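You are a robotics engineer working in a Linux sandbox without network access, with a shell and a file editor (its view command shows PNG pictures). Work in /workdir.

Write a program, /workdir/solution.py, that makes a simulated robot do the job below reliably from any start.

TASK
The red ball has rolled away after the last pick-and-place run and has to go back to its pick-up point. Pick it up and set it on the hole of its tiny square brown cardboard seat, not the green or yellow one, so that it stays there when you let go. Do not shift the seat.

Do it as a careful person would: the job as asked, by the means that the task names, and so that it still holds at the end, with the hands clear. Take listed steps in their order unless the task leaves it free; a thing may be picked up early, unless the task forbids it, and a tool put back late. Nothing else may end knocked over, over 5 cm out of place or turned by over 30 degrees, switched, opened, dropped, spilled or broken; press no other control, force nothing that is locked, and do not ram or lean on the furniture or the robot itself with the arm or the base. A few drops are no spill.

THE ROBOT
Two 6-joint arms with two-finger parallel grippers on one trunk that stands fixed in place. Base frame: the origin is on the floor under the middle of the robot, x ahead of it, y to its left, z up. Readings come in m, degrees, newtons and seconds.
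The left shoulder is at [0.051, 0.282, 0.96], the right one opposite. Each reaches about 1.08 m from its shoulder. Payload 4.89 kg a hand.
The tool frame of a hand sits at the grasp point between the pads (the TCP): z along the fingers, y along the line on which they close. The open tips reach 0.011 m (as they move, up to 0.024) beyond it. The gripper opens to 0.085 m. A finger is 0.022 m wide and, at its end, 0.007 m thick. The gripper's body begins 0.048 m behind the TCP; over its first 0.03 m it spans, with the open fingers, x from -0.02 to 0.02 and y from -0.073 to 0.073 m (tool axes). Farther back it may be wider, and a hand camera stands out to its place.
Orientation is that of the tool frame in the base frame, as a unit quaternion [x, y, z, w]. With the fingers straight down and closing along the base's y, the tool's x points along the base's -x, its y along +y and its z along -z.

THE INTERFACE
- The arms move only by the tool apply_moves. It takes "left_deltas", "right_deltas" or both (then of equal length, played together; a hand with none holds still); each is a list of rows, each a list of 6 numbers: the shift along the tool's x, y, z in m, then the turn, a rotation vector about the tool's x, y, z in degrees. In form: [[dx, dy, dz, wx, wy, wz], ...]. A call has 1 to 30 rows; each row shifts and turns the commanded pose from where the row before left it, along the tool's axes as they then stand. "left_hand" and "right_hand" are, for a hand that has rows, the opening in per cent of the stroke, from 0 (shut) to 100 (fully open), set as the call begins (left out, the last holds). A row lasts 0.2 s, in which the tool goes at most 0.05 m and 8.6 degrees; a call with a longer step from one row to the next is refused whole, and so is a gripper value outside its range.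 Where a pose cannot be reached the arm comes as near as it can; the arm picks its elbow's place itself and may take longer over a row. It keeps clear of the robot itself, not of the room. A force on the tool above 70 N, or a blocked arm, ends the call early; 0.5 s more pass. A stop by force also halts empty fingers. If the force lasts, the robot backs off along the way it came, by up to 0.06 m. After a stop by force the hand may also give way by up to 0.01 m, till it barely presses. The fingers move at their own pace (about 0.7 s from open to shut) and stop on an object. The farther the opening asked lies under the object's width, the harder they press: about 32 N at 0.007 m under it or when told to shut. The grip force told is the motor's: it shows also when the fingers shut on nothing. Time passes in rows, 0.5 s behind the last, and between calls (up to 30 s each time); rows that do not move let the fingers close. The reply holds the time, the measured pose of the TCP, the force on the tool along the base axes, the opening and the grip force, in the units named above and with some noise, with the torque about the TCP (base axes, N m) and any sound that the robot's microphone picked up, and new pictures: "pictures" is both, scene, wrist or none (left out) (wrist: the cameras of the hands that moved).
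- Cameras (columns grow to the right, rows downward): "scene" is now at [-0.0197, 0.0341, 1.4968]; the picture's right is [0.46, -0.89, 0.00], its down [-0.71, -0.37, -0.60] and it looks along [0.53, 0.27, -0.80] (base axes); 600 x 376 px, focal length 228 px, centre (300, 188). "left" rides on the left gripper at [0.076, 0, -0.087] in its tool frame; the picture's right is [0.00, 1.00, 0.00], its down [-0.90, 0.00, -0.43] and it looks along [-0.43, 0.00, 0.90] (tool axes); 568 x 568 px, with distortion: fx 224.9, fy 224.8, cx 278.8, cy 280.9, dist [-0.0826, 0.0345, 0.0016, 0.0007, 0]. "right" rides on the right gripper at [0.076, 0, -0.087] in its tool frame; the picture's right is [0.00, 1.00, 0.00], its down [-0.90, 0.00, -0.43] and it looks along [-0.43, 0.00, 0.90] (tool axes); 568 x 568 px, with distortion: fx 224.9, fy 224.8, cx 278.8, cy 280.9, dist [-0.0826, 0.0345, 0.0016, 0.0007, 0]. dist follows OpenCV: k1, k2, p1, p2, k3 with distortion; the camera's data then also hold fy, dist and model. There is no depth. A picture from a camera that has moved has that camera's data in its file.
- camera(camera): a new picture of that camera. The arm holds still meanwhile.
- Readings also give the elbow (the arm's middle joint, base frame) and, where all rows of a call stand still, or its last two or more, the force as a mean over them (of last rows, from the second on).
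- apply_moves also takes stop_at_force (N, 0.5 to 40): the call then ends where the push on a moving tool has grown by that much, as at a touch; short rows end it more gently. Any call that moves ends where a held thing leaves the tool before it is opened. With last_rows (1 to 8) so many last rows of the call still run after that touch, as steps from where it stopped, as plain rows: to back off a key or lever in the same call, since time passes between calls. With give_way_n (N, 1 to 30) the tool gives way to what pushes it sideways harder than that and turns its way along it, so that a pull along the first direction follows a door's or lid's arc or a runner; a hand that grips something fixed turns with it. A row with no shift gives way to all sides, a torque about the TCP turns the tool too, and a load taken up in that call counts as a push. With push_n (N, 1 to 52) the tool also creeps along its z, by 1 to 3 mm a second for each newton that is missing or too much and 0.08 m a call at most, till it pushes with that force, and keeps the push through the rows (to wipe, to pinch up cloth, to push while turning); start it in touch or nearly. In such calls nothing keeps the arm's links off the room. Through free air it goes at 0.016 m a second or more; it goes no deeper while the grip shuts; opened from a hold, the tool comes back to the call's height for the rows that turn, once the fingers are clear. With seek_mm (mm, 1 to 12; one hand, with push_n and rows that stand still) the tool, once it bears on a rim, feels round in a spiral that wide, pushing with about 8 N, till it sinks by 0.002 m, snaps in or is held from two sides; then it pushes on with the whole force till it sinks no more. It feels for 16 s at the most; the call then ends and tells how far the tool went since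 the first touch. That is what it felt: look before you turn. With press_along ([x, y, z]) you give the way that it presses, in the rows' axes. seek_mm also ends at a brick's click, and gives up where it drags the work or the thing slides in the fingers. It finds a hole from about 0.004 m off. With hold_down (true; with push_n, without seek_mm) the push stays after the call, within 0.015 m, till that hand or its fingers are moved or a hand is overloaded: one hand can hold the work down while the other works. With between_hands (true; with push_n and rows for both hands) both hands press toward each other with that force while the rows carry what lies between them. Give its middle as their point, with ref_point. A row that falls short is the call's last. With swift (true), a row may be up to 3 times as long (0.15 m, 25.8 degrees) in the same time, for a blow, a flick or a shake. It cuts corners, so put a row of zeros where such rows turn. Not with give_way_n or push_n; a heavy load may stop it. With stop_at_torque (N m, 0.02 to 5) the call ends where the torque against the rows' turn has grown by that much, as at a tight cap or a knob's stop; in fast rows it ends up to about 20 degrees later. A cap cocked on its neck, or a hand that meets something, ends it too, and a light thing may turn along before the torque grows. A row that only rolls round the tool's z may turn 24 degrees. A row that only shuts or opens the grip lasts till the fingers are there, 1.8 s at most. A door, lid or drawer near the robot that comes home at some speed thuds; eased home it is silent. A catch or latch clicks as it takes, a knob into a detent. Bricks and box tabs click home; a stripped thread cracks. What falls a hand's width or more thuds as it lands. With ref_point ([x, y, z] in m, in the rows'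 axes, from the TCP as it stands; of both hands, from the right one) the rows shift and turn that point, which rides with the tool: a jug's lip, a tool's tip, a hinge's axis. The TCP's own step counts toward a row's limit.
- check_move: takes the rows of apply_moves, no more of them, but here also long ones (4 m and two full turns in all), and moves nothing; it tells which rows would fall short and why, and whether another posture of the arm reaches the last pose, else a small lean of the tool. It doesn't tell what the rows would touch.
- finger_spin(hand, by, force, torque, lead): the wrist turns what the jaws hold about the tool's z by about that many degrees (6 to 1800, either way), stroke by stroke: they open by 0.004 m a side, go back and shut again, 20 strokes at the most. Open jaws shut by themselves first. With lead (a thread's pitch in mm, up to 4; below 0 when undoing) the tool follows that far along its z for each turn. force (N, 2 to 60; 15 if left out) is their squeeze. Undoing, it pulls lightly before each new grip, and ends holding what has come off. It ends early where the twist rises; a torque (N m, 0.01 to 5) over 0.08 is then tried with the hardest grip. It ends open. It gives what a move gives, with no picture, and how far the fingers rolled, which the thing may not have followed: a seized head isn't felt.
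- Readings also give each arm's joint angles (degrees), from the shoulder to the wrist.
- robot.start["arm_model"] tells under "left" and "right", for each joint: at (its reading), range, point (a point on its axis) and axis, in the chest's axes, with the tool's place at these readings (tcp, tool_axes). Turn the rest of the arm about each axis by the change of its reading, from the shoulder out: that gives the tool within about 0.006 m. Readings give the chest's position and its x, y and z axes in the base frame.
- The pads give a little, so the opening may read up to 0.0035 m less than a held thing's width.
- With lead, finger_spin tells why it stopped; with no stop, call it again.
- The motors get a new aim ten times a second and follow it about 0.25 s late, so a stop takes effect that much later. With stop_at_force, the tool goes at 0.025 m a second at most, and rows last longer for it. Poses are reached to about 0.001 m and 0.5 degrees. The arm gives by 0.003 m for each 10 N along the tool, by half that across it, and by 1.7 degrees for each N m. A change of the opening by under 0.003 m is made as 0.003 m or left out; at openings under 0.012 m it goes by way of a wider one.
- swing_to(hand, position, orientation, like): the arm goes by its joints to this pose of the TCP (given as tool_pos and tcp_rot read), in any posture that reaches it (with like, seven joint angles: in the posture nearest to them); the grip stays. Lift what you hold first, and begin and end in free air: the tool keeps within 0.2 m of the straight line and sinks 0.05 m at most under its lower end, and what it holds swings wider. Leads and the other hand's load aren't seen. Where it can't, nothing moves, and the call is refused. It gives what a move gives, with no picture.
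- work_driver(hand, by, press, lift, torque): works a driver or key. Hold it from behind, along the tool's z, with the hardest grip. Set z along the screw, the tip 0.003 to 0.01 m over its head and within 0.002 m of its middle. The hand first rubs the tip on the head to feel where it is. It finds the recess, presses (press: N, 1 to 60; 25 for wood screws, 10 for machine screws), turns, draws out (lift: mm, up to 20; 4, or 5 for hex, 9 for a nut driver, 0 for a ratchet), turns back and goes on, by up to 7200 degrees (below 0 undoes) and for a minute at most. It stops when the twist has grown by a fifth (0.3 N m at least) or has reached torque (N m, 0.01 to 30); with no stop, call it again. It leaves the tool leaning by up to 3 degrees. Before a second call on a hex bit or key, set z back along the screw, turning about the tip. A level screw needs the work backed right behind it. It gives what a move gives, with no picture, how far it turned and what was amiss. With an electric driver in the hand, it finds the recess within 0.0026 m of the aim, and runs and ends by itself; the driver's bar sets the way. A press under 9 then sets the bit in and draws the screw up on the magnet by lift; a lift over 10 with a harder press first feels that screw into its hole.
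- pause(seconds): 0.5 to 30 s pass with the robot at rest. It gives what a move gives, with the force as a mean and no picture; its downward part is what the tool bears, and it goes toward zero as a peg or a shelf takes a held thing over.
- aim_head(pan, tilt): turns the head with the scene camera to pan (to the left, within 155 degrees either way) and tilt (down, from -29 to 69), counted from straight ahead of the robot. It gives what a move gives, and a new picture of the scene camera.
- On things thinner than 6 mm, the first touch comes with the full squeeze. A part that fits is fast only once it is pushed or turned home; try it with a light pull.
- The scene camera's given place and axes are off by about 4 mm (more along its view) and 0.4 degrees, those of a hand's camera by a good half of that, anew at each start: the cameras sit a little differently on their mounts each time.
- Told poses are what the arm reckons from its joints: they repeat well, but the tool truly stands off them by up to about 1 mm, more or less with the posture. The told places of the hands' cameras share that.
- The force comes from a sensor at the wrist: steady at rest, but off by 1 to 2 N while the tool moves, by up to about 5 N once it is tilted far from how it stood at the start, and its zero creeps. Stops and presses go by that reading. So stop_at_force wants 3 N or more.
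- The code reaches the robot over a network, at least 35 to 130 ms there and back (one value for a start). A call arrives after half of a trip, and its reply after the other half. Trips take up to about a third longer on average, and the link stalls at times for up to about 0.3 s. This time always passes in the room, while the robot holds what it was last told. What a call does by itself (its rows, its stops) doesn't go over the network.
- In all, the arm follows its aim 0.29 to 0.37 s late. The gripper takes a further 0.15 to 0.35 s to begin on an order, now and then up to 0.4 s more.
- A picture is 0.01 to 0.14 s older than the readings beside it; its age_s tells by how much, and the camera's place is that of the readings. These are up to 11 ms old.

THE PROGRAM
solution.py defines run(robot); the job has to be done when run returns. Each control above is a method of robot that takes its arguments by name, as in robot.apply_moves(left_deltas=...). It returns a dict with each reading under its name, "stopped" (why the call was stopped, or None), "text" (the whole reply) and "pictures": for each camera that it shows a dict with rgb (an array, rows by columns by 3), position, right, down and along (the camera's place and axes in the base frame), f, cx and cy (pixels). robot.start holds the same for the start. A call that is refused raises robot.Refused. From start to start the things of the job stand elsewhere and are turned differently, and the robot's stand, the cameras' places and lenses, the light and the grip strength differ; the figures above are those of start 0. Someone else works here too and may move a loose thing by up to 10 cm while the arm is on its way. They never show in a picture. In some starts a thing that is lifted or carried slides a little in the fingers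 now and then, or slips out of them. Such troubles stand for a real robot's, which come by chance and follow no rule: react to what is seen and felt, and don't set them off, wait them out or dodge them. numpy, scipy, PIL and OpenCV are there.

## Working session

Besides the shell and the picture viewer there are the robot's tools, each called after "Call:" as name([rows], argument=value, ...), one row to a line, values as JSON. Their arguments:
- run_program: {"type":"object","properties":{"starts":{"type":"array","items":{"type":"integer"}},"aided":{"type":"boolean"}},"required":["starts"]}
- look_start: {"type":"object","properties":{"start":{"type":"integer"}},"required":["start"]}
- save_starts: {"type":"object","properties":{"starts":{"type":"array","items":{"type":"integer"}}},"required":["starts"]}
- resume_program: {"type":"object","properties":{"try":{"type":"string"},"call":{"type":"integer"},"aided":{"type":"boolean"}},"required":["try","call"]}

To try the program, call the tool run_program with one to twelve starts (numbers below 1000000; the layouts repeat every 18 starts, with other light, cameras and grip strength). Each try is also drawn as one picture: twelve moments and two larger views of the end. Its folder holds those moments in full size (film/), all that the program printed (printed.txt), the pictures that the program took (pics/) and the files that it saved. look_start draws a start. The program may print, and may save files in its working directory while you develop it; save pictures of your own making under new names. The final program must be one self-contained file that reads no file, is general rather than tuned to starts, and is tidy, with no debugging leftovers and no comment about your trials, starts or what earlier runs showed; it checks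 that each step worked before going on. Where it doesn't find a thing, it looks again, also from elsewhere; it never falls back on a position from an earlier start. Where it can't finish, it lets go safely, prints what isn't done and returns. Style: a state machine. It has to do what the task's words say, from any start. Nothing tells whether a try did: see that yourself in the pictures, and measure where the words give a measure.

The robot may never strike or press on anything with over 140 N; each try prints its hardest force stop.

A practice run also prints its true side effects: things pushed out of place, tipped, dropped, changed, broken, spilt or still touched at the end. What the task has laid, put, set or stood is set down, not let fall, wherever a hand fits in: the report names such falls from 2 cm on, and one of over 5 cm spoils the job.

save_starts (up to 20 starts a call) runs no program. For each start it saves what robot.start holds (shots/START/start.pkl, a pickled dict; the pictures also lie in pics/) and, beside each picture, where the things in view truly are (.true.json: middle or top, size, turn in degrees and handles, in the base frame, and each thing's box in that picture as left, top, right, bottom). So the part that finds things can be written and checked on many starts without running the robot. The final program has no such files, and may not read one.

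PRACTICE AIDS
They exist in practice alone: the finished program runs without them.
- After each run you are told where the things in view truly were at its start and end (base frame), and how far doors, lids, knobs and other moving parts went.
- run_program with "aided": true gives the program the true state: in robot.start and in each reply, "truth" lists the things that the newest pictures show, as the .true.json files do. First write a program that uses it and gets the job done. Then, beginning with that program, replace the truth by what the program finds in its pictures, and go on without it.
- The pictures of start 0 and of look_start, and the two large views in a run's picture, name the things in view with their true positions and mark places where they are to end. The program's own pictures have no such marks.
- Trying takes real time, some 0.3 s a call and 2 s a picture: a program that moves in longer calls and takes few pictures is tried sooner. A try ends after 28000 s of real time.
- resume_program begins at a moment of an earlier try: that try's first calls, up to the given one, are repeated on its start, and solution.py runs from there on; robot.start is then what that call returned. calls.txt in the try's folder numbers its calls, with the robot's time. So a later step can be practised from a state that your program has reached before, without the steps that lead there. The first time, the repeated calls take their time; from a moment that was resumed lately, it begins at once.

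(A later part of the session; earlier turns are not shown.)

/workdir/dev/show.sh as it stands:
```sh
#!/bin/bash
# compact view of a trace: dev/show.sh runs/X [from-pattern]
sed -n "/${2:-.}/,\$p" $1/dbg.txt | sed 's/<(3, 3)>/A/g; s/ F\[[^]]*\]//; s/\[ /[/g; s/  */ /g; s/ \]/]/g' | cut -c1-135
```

```bash
cd /workdir && ls shots | tr '\n' ' '; echo; cat dev/clear.py; cat dev/lamp.py; head -c 1500 runs/016_start302/calls.txt; ls runs/016_start302
```

```text
0 1 10 104 109 11 12 13 14 15 16 17 2 20 200 207 3 302 304 306 307 308 32 4 5 6 7 8 9 
import sys,pickle; sys.path.insert(0,'dev')
import numpy as np, core, lamp
lamp.PROFILE[:]=[(-0.075,0.0),(-0.075,0.02),(-0.025,0.024),(-0.015,0.042),(0.005,0.054),(0.03,0.06),(0.056,0.064)]
def lamp_points(seat):
    c=np.array([seat[0],seat[1],0.757])+[-0.29,0.39,0.37]
    P=np.vstack(lamp.rings(c,28,True))
    tube=np.linspace(c+[-0.015,0.037,0.06],c+[0.324,0.144,0.083],30)
    return np.vstack([P,tube])
def seg(P,a,b,r):
    t=np.clip((P-a)@(b-a)/((b-a)@(b-a)),0,1); return np.linalg.norm(P-a-t[:,None]*(b-a),axis=1).min()-r
def cyl(P,a,b,r):
    L=np.linalg.norm(b-a); u=(b-a)/L; h=(P-a)@u; rad=np.linalg.norm(P-a-h[:,None]*u,axis=1)-r; e=np.maximum(-h,h-L)
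    return (np.hypot(np.maximum(rad,0),np.maximum(e,0))+np.minimum(np.maximum(rad,e),0)).min()
def box(Q,lo,hi):
    d=np.maximum(np.array(lo)-Q,Q-np.array(hi)); return (np.linalg.norm(np.maximum(d,0),axis=1)+np.minimum(d.max(1),0)).min()
def clearance(ch,j,P,half=0.073):
    g,ax,p,v=ch.forward(j); tcp=g-ax@core.GRIP; Q=(P-tcp)@ax
    u=core.unit(p[4]-p[3]); w2=p[4]+v[4]*((p[5]-p[4])@v[4]); s=core.unit(w2-p[4])
    d=dict(fore=seg(P,p[2],p[3],0.045),w1=cyl(P,p[3]-0.055*u,p[3]+0.07*u,0.042),w2=cyl(P,p[4]-0.06*s,p[4]+0.06*s,0.042),
           w3=cyl(P,w2-0.06*ax[:,2],tcp-0.09*ax[:,2],0.042),knuckle=box(Q,[-.02,-half,-0.10],[.02,half,-0.035]),
           finger=box(Q,[-.011,-half+0.015,-0.04],[.011,half-0.015,0.015]),cam=box(Q,[0.03,-.025,-0.13],[.10,.025,-0.07]))
    k=min(d,key=d.get); return d[k],k
def ik(ch,p,ax,j):
    ch.home0=ch.home
    j=j.copy()
    for _ in range(30):
        now,na,pts,piv=ch.forward(j); e=np.r_[p-now,0.1*core.turn_between(na,ax)]
        if np.linalg.norm(e)<2e-4: break
        J=np.r_[np.cross(piv,now-pts).T,0.1*piv.T]; j+=np.linalg.solve(J.T@J+1e-5*np.eye(6),J.T@e)
    return j
def path(ch,j,ax,way,P,step=0.015):
    out=[]
    for a,b in zip(way,way[1:]):
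        for p in np.linspace(a,b,int(np.linalg.norm(b-a)/step)+2)[1:]:
            j=ik(ch,p,ax,j); out.append(clearance(ch,j,P))
            if out[-1][0]>0.12: return min(out)
    return min(out)
def ways(g):
    def fin(w): return w+[np.array([0.38,w[-1][1],max(w[-1][2],1.0)]),np.array([0.38,0.35,1.05])]
    return dict(old=fin([g]),in6=fin([g,g+[0,-0.06,0]]),in6b2=fin([g,g+[-0.02,-0.06,0]]),in8b3=fin([g,g+[-0.03,-0.08,0]]),in6b2u1=fin([g,g+[-0.02,-0.06,0.01]]),in6b4=fin([g,g+[-0.04,-0.06,0]]))
if __name__=='__main__':
    for s in (302,32,104,200,306,20,304,308,109,307,9,207):
        st=pickle.load(open(f'shots/{s}/start.pkl','rb')); ch=core.Chain(st,'left'); seat=lamp.shade_centre(s)-[-0.29,0.39,0.37]; P=lamp_points(seat)
        print(s,(ch.grip-seat)[:2].round(2),round(ch.grip[2],2),'start %.3f %s'%clearance(ch,ch.home,P),' '.join('%s %.3f %s|'%(k,*path(ch,ch.home,ch.axes,w,P)) for k,w in ways(ch.grip).items() if k in('old','in6','in6b2')))
    rng=np.random.default_rng(0); R={}; n=0
    while n<120:
        seat=np.array([rng.choice([0.866,0.916,0.966,1.016]),rng.choice([-0.094,-0.044,0.006,0.056])]); P=lamp_points(seat)
        g=np.array([rng.uniform(0.46,0.76),seat[1]+rng.uniform(0.15,0.33),rng.uniform(0.945,1.06)])
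        j=ik(ch,g,ch.axes,ch.home); c0=clearance(ch,j,P)[0]
        if not 0.004<c0<0.04: continue
        n+=1
        for k,w in ways(g).items(): R.setdefault(k,[]).append((path(ch,j,ch.axes,w,P),c0,(g-[*seat,0]).round(2)))
    for k,r in R.items():
        print(k,'hits',sum(x[0][0]<0 for x in r),'closer by >5mm',sum(x[0][0]<x[1]-0.005 for x in r),[(round(float(x[0][0]),3),x[0][1],x[2].tolist()) for x in sorted(r,key=lambda x:x[0][0])[:3]])
import sys,json,pickle,glob; sys.path.insert(0,'dev')
import numpy as np, cv2, vis, core
def shade_centre(s):
    for n in ('scene','left','right'):
        for t in json.load(open(f'shots/{s%18}/pics/000_{n}.true.json'))['things']:
            if t['name']=='brown ball seat' and 'top' in t: return np.array(t['top'])+[-0.29,0.39,0.37]
AX=core.unit(np.array([0.015,-0.037,-0.05]))
PROFILE=[(-0.075,0.0),(-0.075,0.028),(-0.03,0.032),(0.0,0.055),(0.035,0.07),(0.066,0.076)]
def rings(c,n=36,dense=False):
    a=core.unit(np.cross(AX,[0,0,1.])); b=np.cross(AX,a); t=np.linspace(0,2*np.pi,n)
    P=np.array(PROFILE)
    if dense:
        u=np.linspace(0,len(P)-1,25); P=np.c_[np.interp(u,range(len(P)),P[:,0]),np.interp(u,range(len(P)),P[:,1])]
    return [c+AX*h+r*(np.outer(np.cos(t),a)+np.outer(np.sin(t),b)) for h,r in P]
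if __name__=='__main__':
    ims=[]
    cands=[(209,p) for p in sorted(glob.glob('runs/011_start209/pics/*scene.png'))[5:]]+[(s,f'shots/{s}/pics/000_scene.png') for s in (302,200,20,304,308)]
    for s,p in cands:
        pic=vis.loadpic(p); c=shade_centre(s); q=vis.project(pic,c).astype(int); S=3
        if not (45<q[0]<555 and 45<q[1]<330): continue
        im=cv2.resize(pic['rgb'][q[1]-45:q[1]+45,q[0]-45:q[0]+45],None,fx=S,fy=S,interpolation=cv2.INTER_CUBIC)
        im=np.clip(255*(im/255.)**0.6,0,255).astype(np.uint8)
        for r in rings(c)[1::2]: cv2.polylines(im,[((vis.project(pic,r)-q+45.5)*S).astype(np.int32)],False,(255,255,0),1)
        ims.append(im)
    ims=ims[:10]+[ims[0]*0]*(10-len(ims))
    cv2.imwrite('/tmp/v.png',np.vstack([np.hstack(ims[:5]),np.hstack(ims[5:])])[...,::-1])
1 0.1 s camera
2 0.3 s camera
3 3.3 s apply_moves
4 5.1 s apply_moves
5 10.0 s apply_moves
6 10.1 s camera
7 11.4 s apply_moves
8 11.5 s camera
9 18.7 s apply_moves
10 23.2 s apply_moves
11 23.3 s camera
12 26.8 s apply_moves
13 26.9 s camera
14 29.1 s apply_moves
15 29.1 s camera
16 36.0 s apply_moves
17 37.4 s apply_moves
18 38.5 s apply_moves
19 38.5 s camera
20 41.1 s apply_moves
21 43.4 s apply_moves
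22 43.5 s camera
23 47.2 s apply_moves
24 49.9 s apply_moves
25 50.0 s camera
26 52.6 s apply_moves
27 52.7 s camera
28 56.9 s apply_moves
29 56.9 s camera
30 59.1 s apply_moves
31 59.2 s camera
32 60.6 s apply_moves
33 60.6 s camera
34 66.6 s apply_moves
35 66.7 s camera
36 68.5 s apply_moves
37 70.5 s apply_moves
38 70.5 s camera
39 72.7 s apply_moves
40 74.8 s pause
41 74.9 s camera
42 77.2 s apply_moves
43 77.3 s camera
44 77.5 s camera
calls.txt
film
film.png
pics
printed.txt
solution.py
```

```bash
cd /workdir && cp solution.py dev/solution_prev_clean.py && cat dev/core.py dev/tail.py > solution.py && python -c "import solution" && rm -f dbg.txt
```

```text
(no output)
```

Call:
run_program(starts=[302,308,205])

```text
start 302: the program ran to its end; ended at 77 s after 43 calls; force stops 0; side effects: none; picture: runs/018_start302/film.png
truly, at the start (base frame, m): red ball middle [0.619, -0.1, 0.766], turned 78.0 degrees; brown ball seat top [0.966, -0.044, 0.757], turned -48.0 degrees; lamp shade middle [0.676, 0.346, 1.127], turned to -0.0 degrees (shut 0.0, open -35.0); white power cable middle [0.81, 0.229, 0.753]; right mouse button middle [0.782, -0.291, 0.774], slid to -0.0 (shut 0.0, open 0.001); mouse wheel middle [0.786, -0.278, 0.773], turned to 0.0 degrees (shut 0.0, open 360.0); computer mouse middle [0.76, -0.275, 0.766], turned -98.0 degrees; left mouse button middle [0.786, -0.265, 0.774], slid to -0.0 (shut 0.0, open 0.001); marker pen middle [0.81, 0.4, 0.759], turned -20.0 degrees; lamp arm middle [0.843, 0.441, 1.189], turned to -0.0 degrees (shut 0.0, open 30.0); three-pin coupler middle [0.914, 0.16, 0.751], turned -50.0 degrees; white power plug middle [0.934, 0.164, 0.763], turned -125.0 degrees; three-pin plug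 middle [0.922, 0.151, 0.751], turned 40.0 degrees; cardboard sheet middle [0.833, -0.028, 0.751], turned -92.0 degrees; controller board middle [0.977, 0.155, 0.768], turned -35.0 degrees; cardboard chute middle [0.705, -0.106, 0.792], turned -90.0 degrees
truly, at the end (base frame, m): red ball middle [0.966, -0.044, 0.773], turned 72.0 degrees; brown ball seat top [0.966, -0.044, 0.757], turned -48.0 degrees; duct tape roll middle [0.832, -0.094, 0.777], turned -90.0 degrees; cardboard chute middle [0.705, -0.106, 0.792], turned -90.0 degrees; cardboard sheet middle [0.833, -0.028, 0.751], turned -92.0 degrees; binder clip jaw middle [0.955, -0.096, 0.761], turned to -0.0 degrees (shut 0.0, open 28.0); binder clip middle [0.954, -0.096, 0.76], turned -70.0 degrees; white card middle [0.947, -0.093, 0.753], turned -144.0 degrees; brown ball seat middle [0.966, -0.044, 0.755], turned -48.0 degrees; upper clip handle middle [0.983, -0.086, 0.759], turned to -0.0 degrees (shut 0.0, open 145.0); lower clip handle middle [0.983, -0.086, 0.754], turned to 0.0 degrees (shut 0.0, open 176.0); left mouse button middle [0.786, -0.265, 0.774], slid to -0.0 (shut 0.0, open 0.001); monitor screen middle [1.089, -0.056, 0.95], turned to -0.0 degrees (shut 0.0, open 16.0); computer mouse middle [0.76, -0.275, 0.766], turned -98.0 degrees; lamp shade middle [0.676, 0.346, 1.127], turned to -0.0 degrees (shut 0.0, open -35.0); beige computer lid middle [1.026, -0.185, 0.781], turned -112.0 degrees
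truly, parts that move: lamp shade turns from 0 (shut) to -35 (open) degrees: -0 at the start, -0 to -0 on the way, -0 at the end; right mouse button slides from 0 (shut) to 1 (open) mm: -0 at the start, -0 to -0 on the way, -0 at the end; mouse wheel turns from 0 (shut) to 360 (open) degrees: 0 at the start, 0 to 0 on the way, 0 at the end; left mouse button slides from 0 (shut) to 1 (open) mm: -0 at the start, -0 to -0 on the way, -0 at the end; lamp arm turns from 0 (shut) to 30 (open) degrees: -0 at the start, -0 to -0 on the way, -0 at the end; binder clip jaw turns from 0 (shut) to 28 (open) degrees: -0 at the start, -0 to -0 on the way, -0 at the end; upper clip handle turns from 0 (shut) to 145 (open) degrees: 0 at the start, 0 to 0 on the way, -0 at the end; lower clip handle turns from 0 (shut) to 176 (open) degrees: 0 at the start, 0 to 0 on the way, 0 at the end
Done: the red ball rests on the hole of its seat.

start 308: the program ran to its end; ended at 86 s after 48 calls; force stops 0; side effects: none; picture: runs/018_start308/film.png
truly, at the start (base frame, m): red ball middle [0.669, 0.049, 0.766], turned -149.0 degrees; brown ball seat top [1.016, 0.056, 0.757], turned -48.0 degrees; lamp shade middle [0.726, 0.446, 1.127], turned to -0.0 degrees (shut 0.0, open -35.0); cardboard chute middle [0.755, -0.006, 0.792], turned -90.0 degrees; computer mouse middle [0.81, -0.175, 0.766], turned -98.0 degrees; left mouse button middle [0.836, -0.165, 0.774], slid to -0.0 (shut 0.0, open 0.001); right mouse button middle [0.832, -0.191, 0.774], slid to -0.0 (shut 0.0, open 0.001); mouse wheel middle [0.836, -0.178, 0.773], turned to 0.0 degrees (shut 0.0, open 360.0); white power cable middle [0.86, 0.329, 0.753]; cross screwdriver middle [0.715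, 0.62, 0.765], turned -87.0 degrees; lamp arm middle [0.893, 0.541, 1.189], turned to -0.0 degrees (shut 0.0, open 30.0); marker pen middle [0.86, 0.5, 0.759], turned -20.0 degrees; duct tape roll middle [0.882, 0.006, 0.777], turned -90.0 degrees; yellow ball middle [0.8, 0.62, 0.77], turned -90.0 degrees
truly, at the end (base frame, m): red ball middle [1.016, 0.056, 0.773], turned -138.0 degrees; brown ball seat top [1.016, 0.056, 0.757], turned -48.0 degrees; duct tape roll middle [0.882, 0.006, 0.777], turned -90.0 degrees; cardboard chute middle [0.755, -0.006, 0.792], turned -90.0 degrees; cardboard sheet middle [0.883, 0.072, 0.751], turned -92.0 degrees; binder clip jaw middle [1.005, 0.004, 0.761], turned to -0.0 degrees (shut 0.0, open 28.0); white card middle [0.997, 0.007, 0.753], turned -144.0 degrees; binder clip middle [1.004, 0.004, 0.76], turned -70.0 degrees; brown ball seat middle [1.016, 0.056, 0.755], turned -48.0 degrees; upper clip handle middle [1.033, 0.014, 0.759], turned to -0.0 degrees (shut 0.0, open 145.0); lower clip handle middle [1.033, 0.014, 0.754], turned to 0.0 degrees (shut 0.0, open 176.0); monitor screen middle [1.14, 0.044, 0.95], turned to -0.0 degrees (shut 0.0, open 16.0); left mouse button middle [0.836, -0.165, 0.774], slid to -0.0 (shut 0.0, open 0.001); mouse wheel middle [0.836, -0.178, 0.773], turned to 0.0 degrees (shut 0.0, open 360.0); brown jumper wire middle [1.068, 0.21, 0.809]; red jumper wire middle [1.066, 0.185, 0.783]
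truly, parts that move: lamp shade turns from 0 (shut) to -35 (open) degrees: -0 at the start, -0 to -0 on the way, -0 at the end; left mouse button slides from 0 (shut) to 1 (open) mm: -0 at the start, -0 to -0 on the way, -0 at the end; right mouse button slides from 0 (shut) to 1 (open) mm: -0 at the start, -0 to -0 on the way, -0 at the end; mouse wheel turns from 0 (shut) to 360 (open) degrees: 0 at the start, 0 to 0 on the way, 0 at the end; lamp arm turns from 0 (shut) to 30 (open) degrees: -0 at the start, -0 to -0 on the way, -0 at the end; binder clip jaw turns from 0 (shut) to 28 (open) degrees: -0 at the start, -0 to -0 on the way, -0 at the end; upper clip handle turns from 0 (shut) to 145 (open) degrees: 0 at the start, 0 to 0 on the way, -0 at the end; lower clip handle turns from 0 (shut) to 176 (open) degrees: 0 at the start, 0 to 0 on the way, 0 at the end
Done: the red ball rests on the hole of its seat.

start 205: the program ran to its end; ended at 88 s after 48 calls; force stops 0; side effects: none; picture: runs/018_start205/film.png
truly, at the start (base frame, m): red ball middle [0.667, 0.044, 0.766], turned 32.0 degrees; brown ball seat top [1.016, 0.056, 0.757], turned -48.0 degrees; computer mouse middle [0.81, -0.175, 0.766], turned -98.0 degrees; right mouse button middle [0.832, -0.191, 0.774], slid to -0.0 (shut 0.0, open 0.001); mouse wheel middle [0.836, -0.178, 0.773], turned to 0.0 degrees (shut 0.0, open 360.0); left mouse button middle [0.836, -0.165, 0.774], slid to -0.0 (shut 0.0, open 0.001); cardboard chute middle [0.755, -0.006, 0.792], turned -90.0 degrees; lamp shade middle [0.726, 0.446, 1.127], turned to -0.0 degrees (shut 0.0, open -35.0); duct tape roll middle [0.882, 0.006, 0.777], turned -90.0 degrees; cardboard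 sheet middle [0.883, 0.072, 0.751], turned -92.0 degrees
truly, at the end (base frame, m): red ball middle [1.016, 0.056, 0.773], turned 43.0 degrees; brown ball seat top [1.016, 0.056, 0.757], turned -48.0 degrees; duct tape roll middle [0.882, 0.006, 0.777], turned -90.0 degrees; cardboard chute middle [0.755, -0.006, 0.792], turned -90.0 degrees; cardboard sheet middle [0.883, 0.072, 0.751], turned -92.0 degrees; binder clip jaw middle [1.005, 0.004, 0.761], turned to -0.0 degrees (shut 0.0, open 28.0); white card middle [0.997, 0.007, 0.753], turned -144.0 degrees; binder clip middle [1.004, 0.004, 0.76], turned -70.0 degrees; brown ball seat middle [1.016, 0.056, 0.755], turned -48.0 degrees; upper clip handle middle [1.033, 0.014, 0.759], turned to -0.0 degrees (shut 0.0, open 145.0); lower clip handle middle [1.033, 0.014, 0.754], turned to 0.0 degrees (shut 0.0, open 176.0); monitor screen middle [1.14, 0.044, 0.95], turned to -0.0 degrees (shut 0.0, open 16.0); left mouse button middle [0.836, -0.165, 0.774], slid to -0.0 (shut 0.0, open 0.001); mouse wheel middle [0.836, -0.178, 0.773], turned to 0.0 degrees (shut 0.0, open 360.0); brown jumper wire middle [1.068, 0.21, 0.809]; red jumper wire middle [1.066, 0.185, 0.783]
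truly, parts that move: right mouse button slides from 0 (shut) to 1 (open) mm: -0 at the start, -0 to -0 on the way, -0 at the end; mouse wheel turns from 0 (shut) to 360 (open) degrees: 0 at the start, 0 to 0 on the way, 0 at the end; left mouse button slides from 0 (shut) to 1 (open) mm: -0 at the start, -0 to -0 on the way, -0 at the end; lamp shade turns from 0 (shut) to -35 (open) degrees: -0 at the start, -0 to -0 on the way, -0 at the end; binder clip jaw turns from 0 (shut) to 28 (open) degrees: -0 at the start, -0 to -0 on the way, -0 at the end; upper clip handle turns from 0 (shut) to 145 (open) degrees: 0 at the start, 0 to 0 on the way, -0 at the end; lower clip handle turns from 0 (shut) to 176 (open) degrees: 0 at the start, 0 to 0 on the way, 0 at the end; monitor screen turns from 0 (shut) to 16 (open) degrees: -0 at the start, -0 to -0 on the way, -0 at the end
Done: the red ball rests on the hole of its seat.
```

```bash
cd /workdir && dev/show.sh runs/018_start308
```

```text
 triangulate ([0.6669 0.0541 0.7755],[0.6656 0.0388 0.7745]) -> ([0.6726 0.0444 0.764],0.0008) 
 ball_by_two_views -> [0.6726 0.0444 0.764] 
 travel [0.5285 0.2792 1.0144] None 0.0150 -> True l at [0.5284 0.2796 1.014] j0.9 w0.0853 t2.4 
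 travel [0.38 0.2796 1.014] A 0.0300 -> True l at [0.3801 0.2797 1.0139] j1.2 w0.0853 t4.1 
 travel [0.38 0.35 1.05] None 0.0300 -> True l at [0.3801 0.3499 1.0506] j-12.0 w0.0853 t5.5 
 spot_ball -> spot_seat 
 travel [0.7026 0.0144 0.9475] A 0.0300 -> True r at [0.7028 0.0145 0.9471] j163.4 w0.0853 t10.2 
 travel [0.7026 0.0944 0.9475] A 0.0300 -> True r at [0.7022 0.0954 0.9478] j164.6 w0.0853 t11.6 
 ball_on_desk 0.7475 -> [0.6665 0.0521 0.7648] 
 find_seat [0.9123 0.0227 0.7543] 0.3500 -> [1.0092 0.0559 0.7543] 
 spot_seat -> choose_hand 
 travel [0.38 -0.05 1.] A 0.0300 -> True r at [0.3804 -0.0511 0.9998] j33.3 w0.0853 t20.4 
 travel [0.38 -0.35 1.05] None 0.0300 -> True r at [0.3784 -0.3497 1.0507] j-11.7 w0.0853 t23.4 
 travel [0.6726 0.0444 0.9483] A 0.0300 -> True l at [0.6727 0.0444 0.9465] j-165.9 w0.0853 t29.4 
 choose_hand -> approach_ball 
 set_fingers 0.0560 -> None l at [0.6727 0.0444 0.947] j-165.9 w0.0565 t31.1 
 travel [0.6665 0.0521 0.8683] A 0.0050 -> True l at [0.6669 0.0519 0.8684] j-166.2 w0.0565 t35.0 
 ball_near [0.6665 0.0521 0.7648] 0.2000 -> [0.6697 0.0512 0.7652] 
 approach_ball -> grasp 
 travel [0.6697 0.0512 0.8102] A 0.0050 -> True l at [0.6692 0.0513 0.8095] j-166.4 w0.0565 t38.5 
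 ball_near [0.6697 0.0512 0.7652] 0.0060 -> [0.6699 0.0515 0.7653] 
 travel [0.6699 0.0515 0.7773] A 0.0050 -> True l at [0.6701 0.0519 0.778] j-166.0 w0.0565 t40.9 
 ball_near [0.6699 0.0515 0.7653] 0.0060 -> [0.6698 0.0516 0.7648] 
 travel [0.6698 0.0516 0.7348] A 0.0008 -> False l at [0.6704 0.0518 0.7594] j-166.0 w0.0565 t47.2 STOP 
 travel [0.6698 0.0516 0.767] A 0.0040 -> True l at [0.6701 0.0515 0.7663] j-166.4 w0.0565 t48.4 
 ball_near [0.6698 0.0516 0.7648] 0.0050 -> [0.6699 0.0511 0.7645] 
 set_fingers 0 -> None l at [0.6701 0.0515 0.7662] j-166.4 w0.0328 t50.3 
 grasp -> carry 
 travel [0.6701 0.0515 0.8683] None 0.0150 -> True l at [0.6702 0.0519 0.8691] j-166.4 w0.0328 t52.4 
 ball_near [0.6702 0.0519 0.8691] 0.0300 -> [0.6702 0.0543 0.8685] 
 travel [0.9293 0.0517 0.8683] A 0.0200 -> True l at [0.9287 0.0503 0.8696] j-162.4 w0.0328 t56.1 
 carry -> aim 
 travel [0.9532 0.073 0.8293] A 0.0050 -> True l at [0.9531 0.0737 0.8287] j-163.7 w0.0328 t59.0 
 find_seat [1.0092 0.0559 0.7543] 0.0400 -> [1.0139 0.0598 0.7543] 
 fit_hole [1.0139 0.0598 0.7543] -> [1.0174 0.058 0.7543] 
 travel [0.9553 0.0331 0.8293] A 0.0050 -> True l at [0.9551 0.0324 0.8295] j-161.9 w0.0328 t61.8 
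 find_seat [1.0092 0.0559 0.7543] 0.0400 -> [1.0144 0.0589 0.7543] 
 fit_hole [1.0144 0.0589 0.7543] -> [1.0174 0.0588 0.7543] 
 triangulate ([1.0174 0.058 0.7543],[1.0174 0.0588 0.7543]) -> ([1.0165 0.0583 0.7578],0.0000) 
 aim -> set_down 
 travel [1.0165 0.0583 0.7935] A 0.0050 -> True l at [1.0166 0.059 0.7942] j-163.9 w0.0328 t66.0 
 ball_near [1.0166 0.059 0.7942] 0.0300 -> [1.0162 0.0617 0.794] 
 travel [1.017 0.0557 0.7818] A 0.0050 -> True l at [1.0174 0.055 0.7816] j-164.0 w0.0328 t67.9 
 ball_near [1.0174 0.055 0.7816] 0.0300 -> [1.0168 0.057 0.7807] 
 travel [1.0171 0.0562 0.7824] A 0.0050 -> True l at [1.0172 0.0562 0.7827] j-164.0 w0.0328 t69.2 
 ball_near [1.0172 0.0562 0.7827] 0.0300 -> [1.0168 0.0585 0.7817] 
 travel [1.0169 0.056 0.7595] A 0.0005 -> False l at [1.017 0.0561 0.773] j-163.7 w0.0328 t75.0 STOP 
 ball_near [1.017 0.0561 0.773] 0.0300 -> [1.0168 0.0585 0.7719] 
 set_down -> release 
 set_fingers 0.0440 -> None l at [1.017 0.0562 0.7728] j-163.7 w0.0441 t76.9 
 travel [1.017 0.0562 0.8078] None 0.0070 -> True l at [1.0171 0.0563 0.807] j-163.7 w0.0441 t78.8 
 let_go -> None 
 release -> verify 
 ball_near [1.0165 0.0583 0.7735] 0.0030 -> [1.0159 0.058 0.7717] 
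 travel [1.0171 0.0563 0.8683] None 0.0150 -> True l at [1.0172 0.0564 0.8688] j-163.7 w0.0441 t80.8 
 ball_near [1.0165 0.0583 0.7735] 0.0040 -> [1.016 0.0579 0.771] 
 travel [0.8666 0.0523 0.9483] A 0.0300 -> True l at [0.8662 0.0525 0.9486] j-164.4 w0.0441 t85.8 
 find_seat [1.0165 0.0583 0.7578] 0.1100 -> None 
 ball_near [1.0165 0.0583 0.7735] 0.0150 -> [1.0159 0.0583 0.7748] 
 verify -> None 
```

View /workdir/runs/018_start308/film.png

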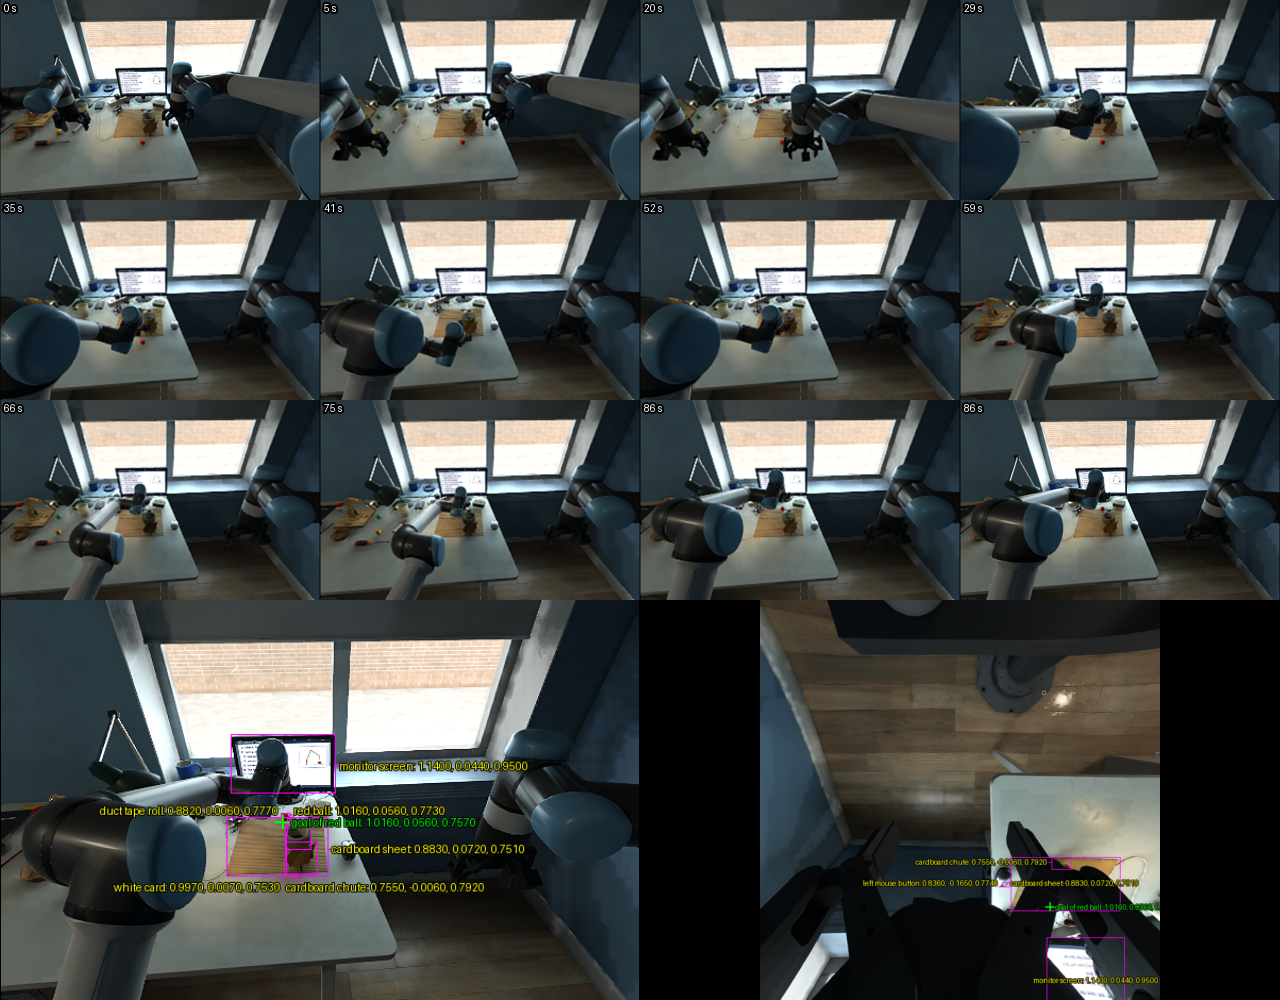

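```bash
cd /workdir && cp dev/core.py solution.py && python -m pyflakes solution.py 2>/dev/null; grep -n "open(\|dbg\|truth" solution.py; md5sum solution.py
```

```text
bf05eaa5e63d303a7cde0206e917ad59  solution.py
```

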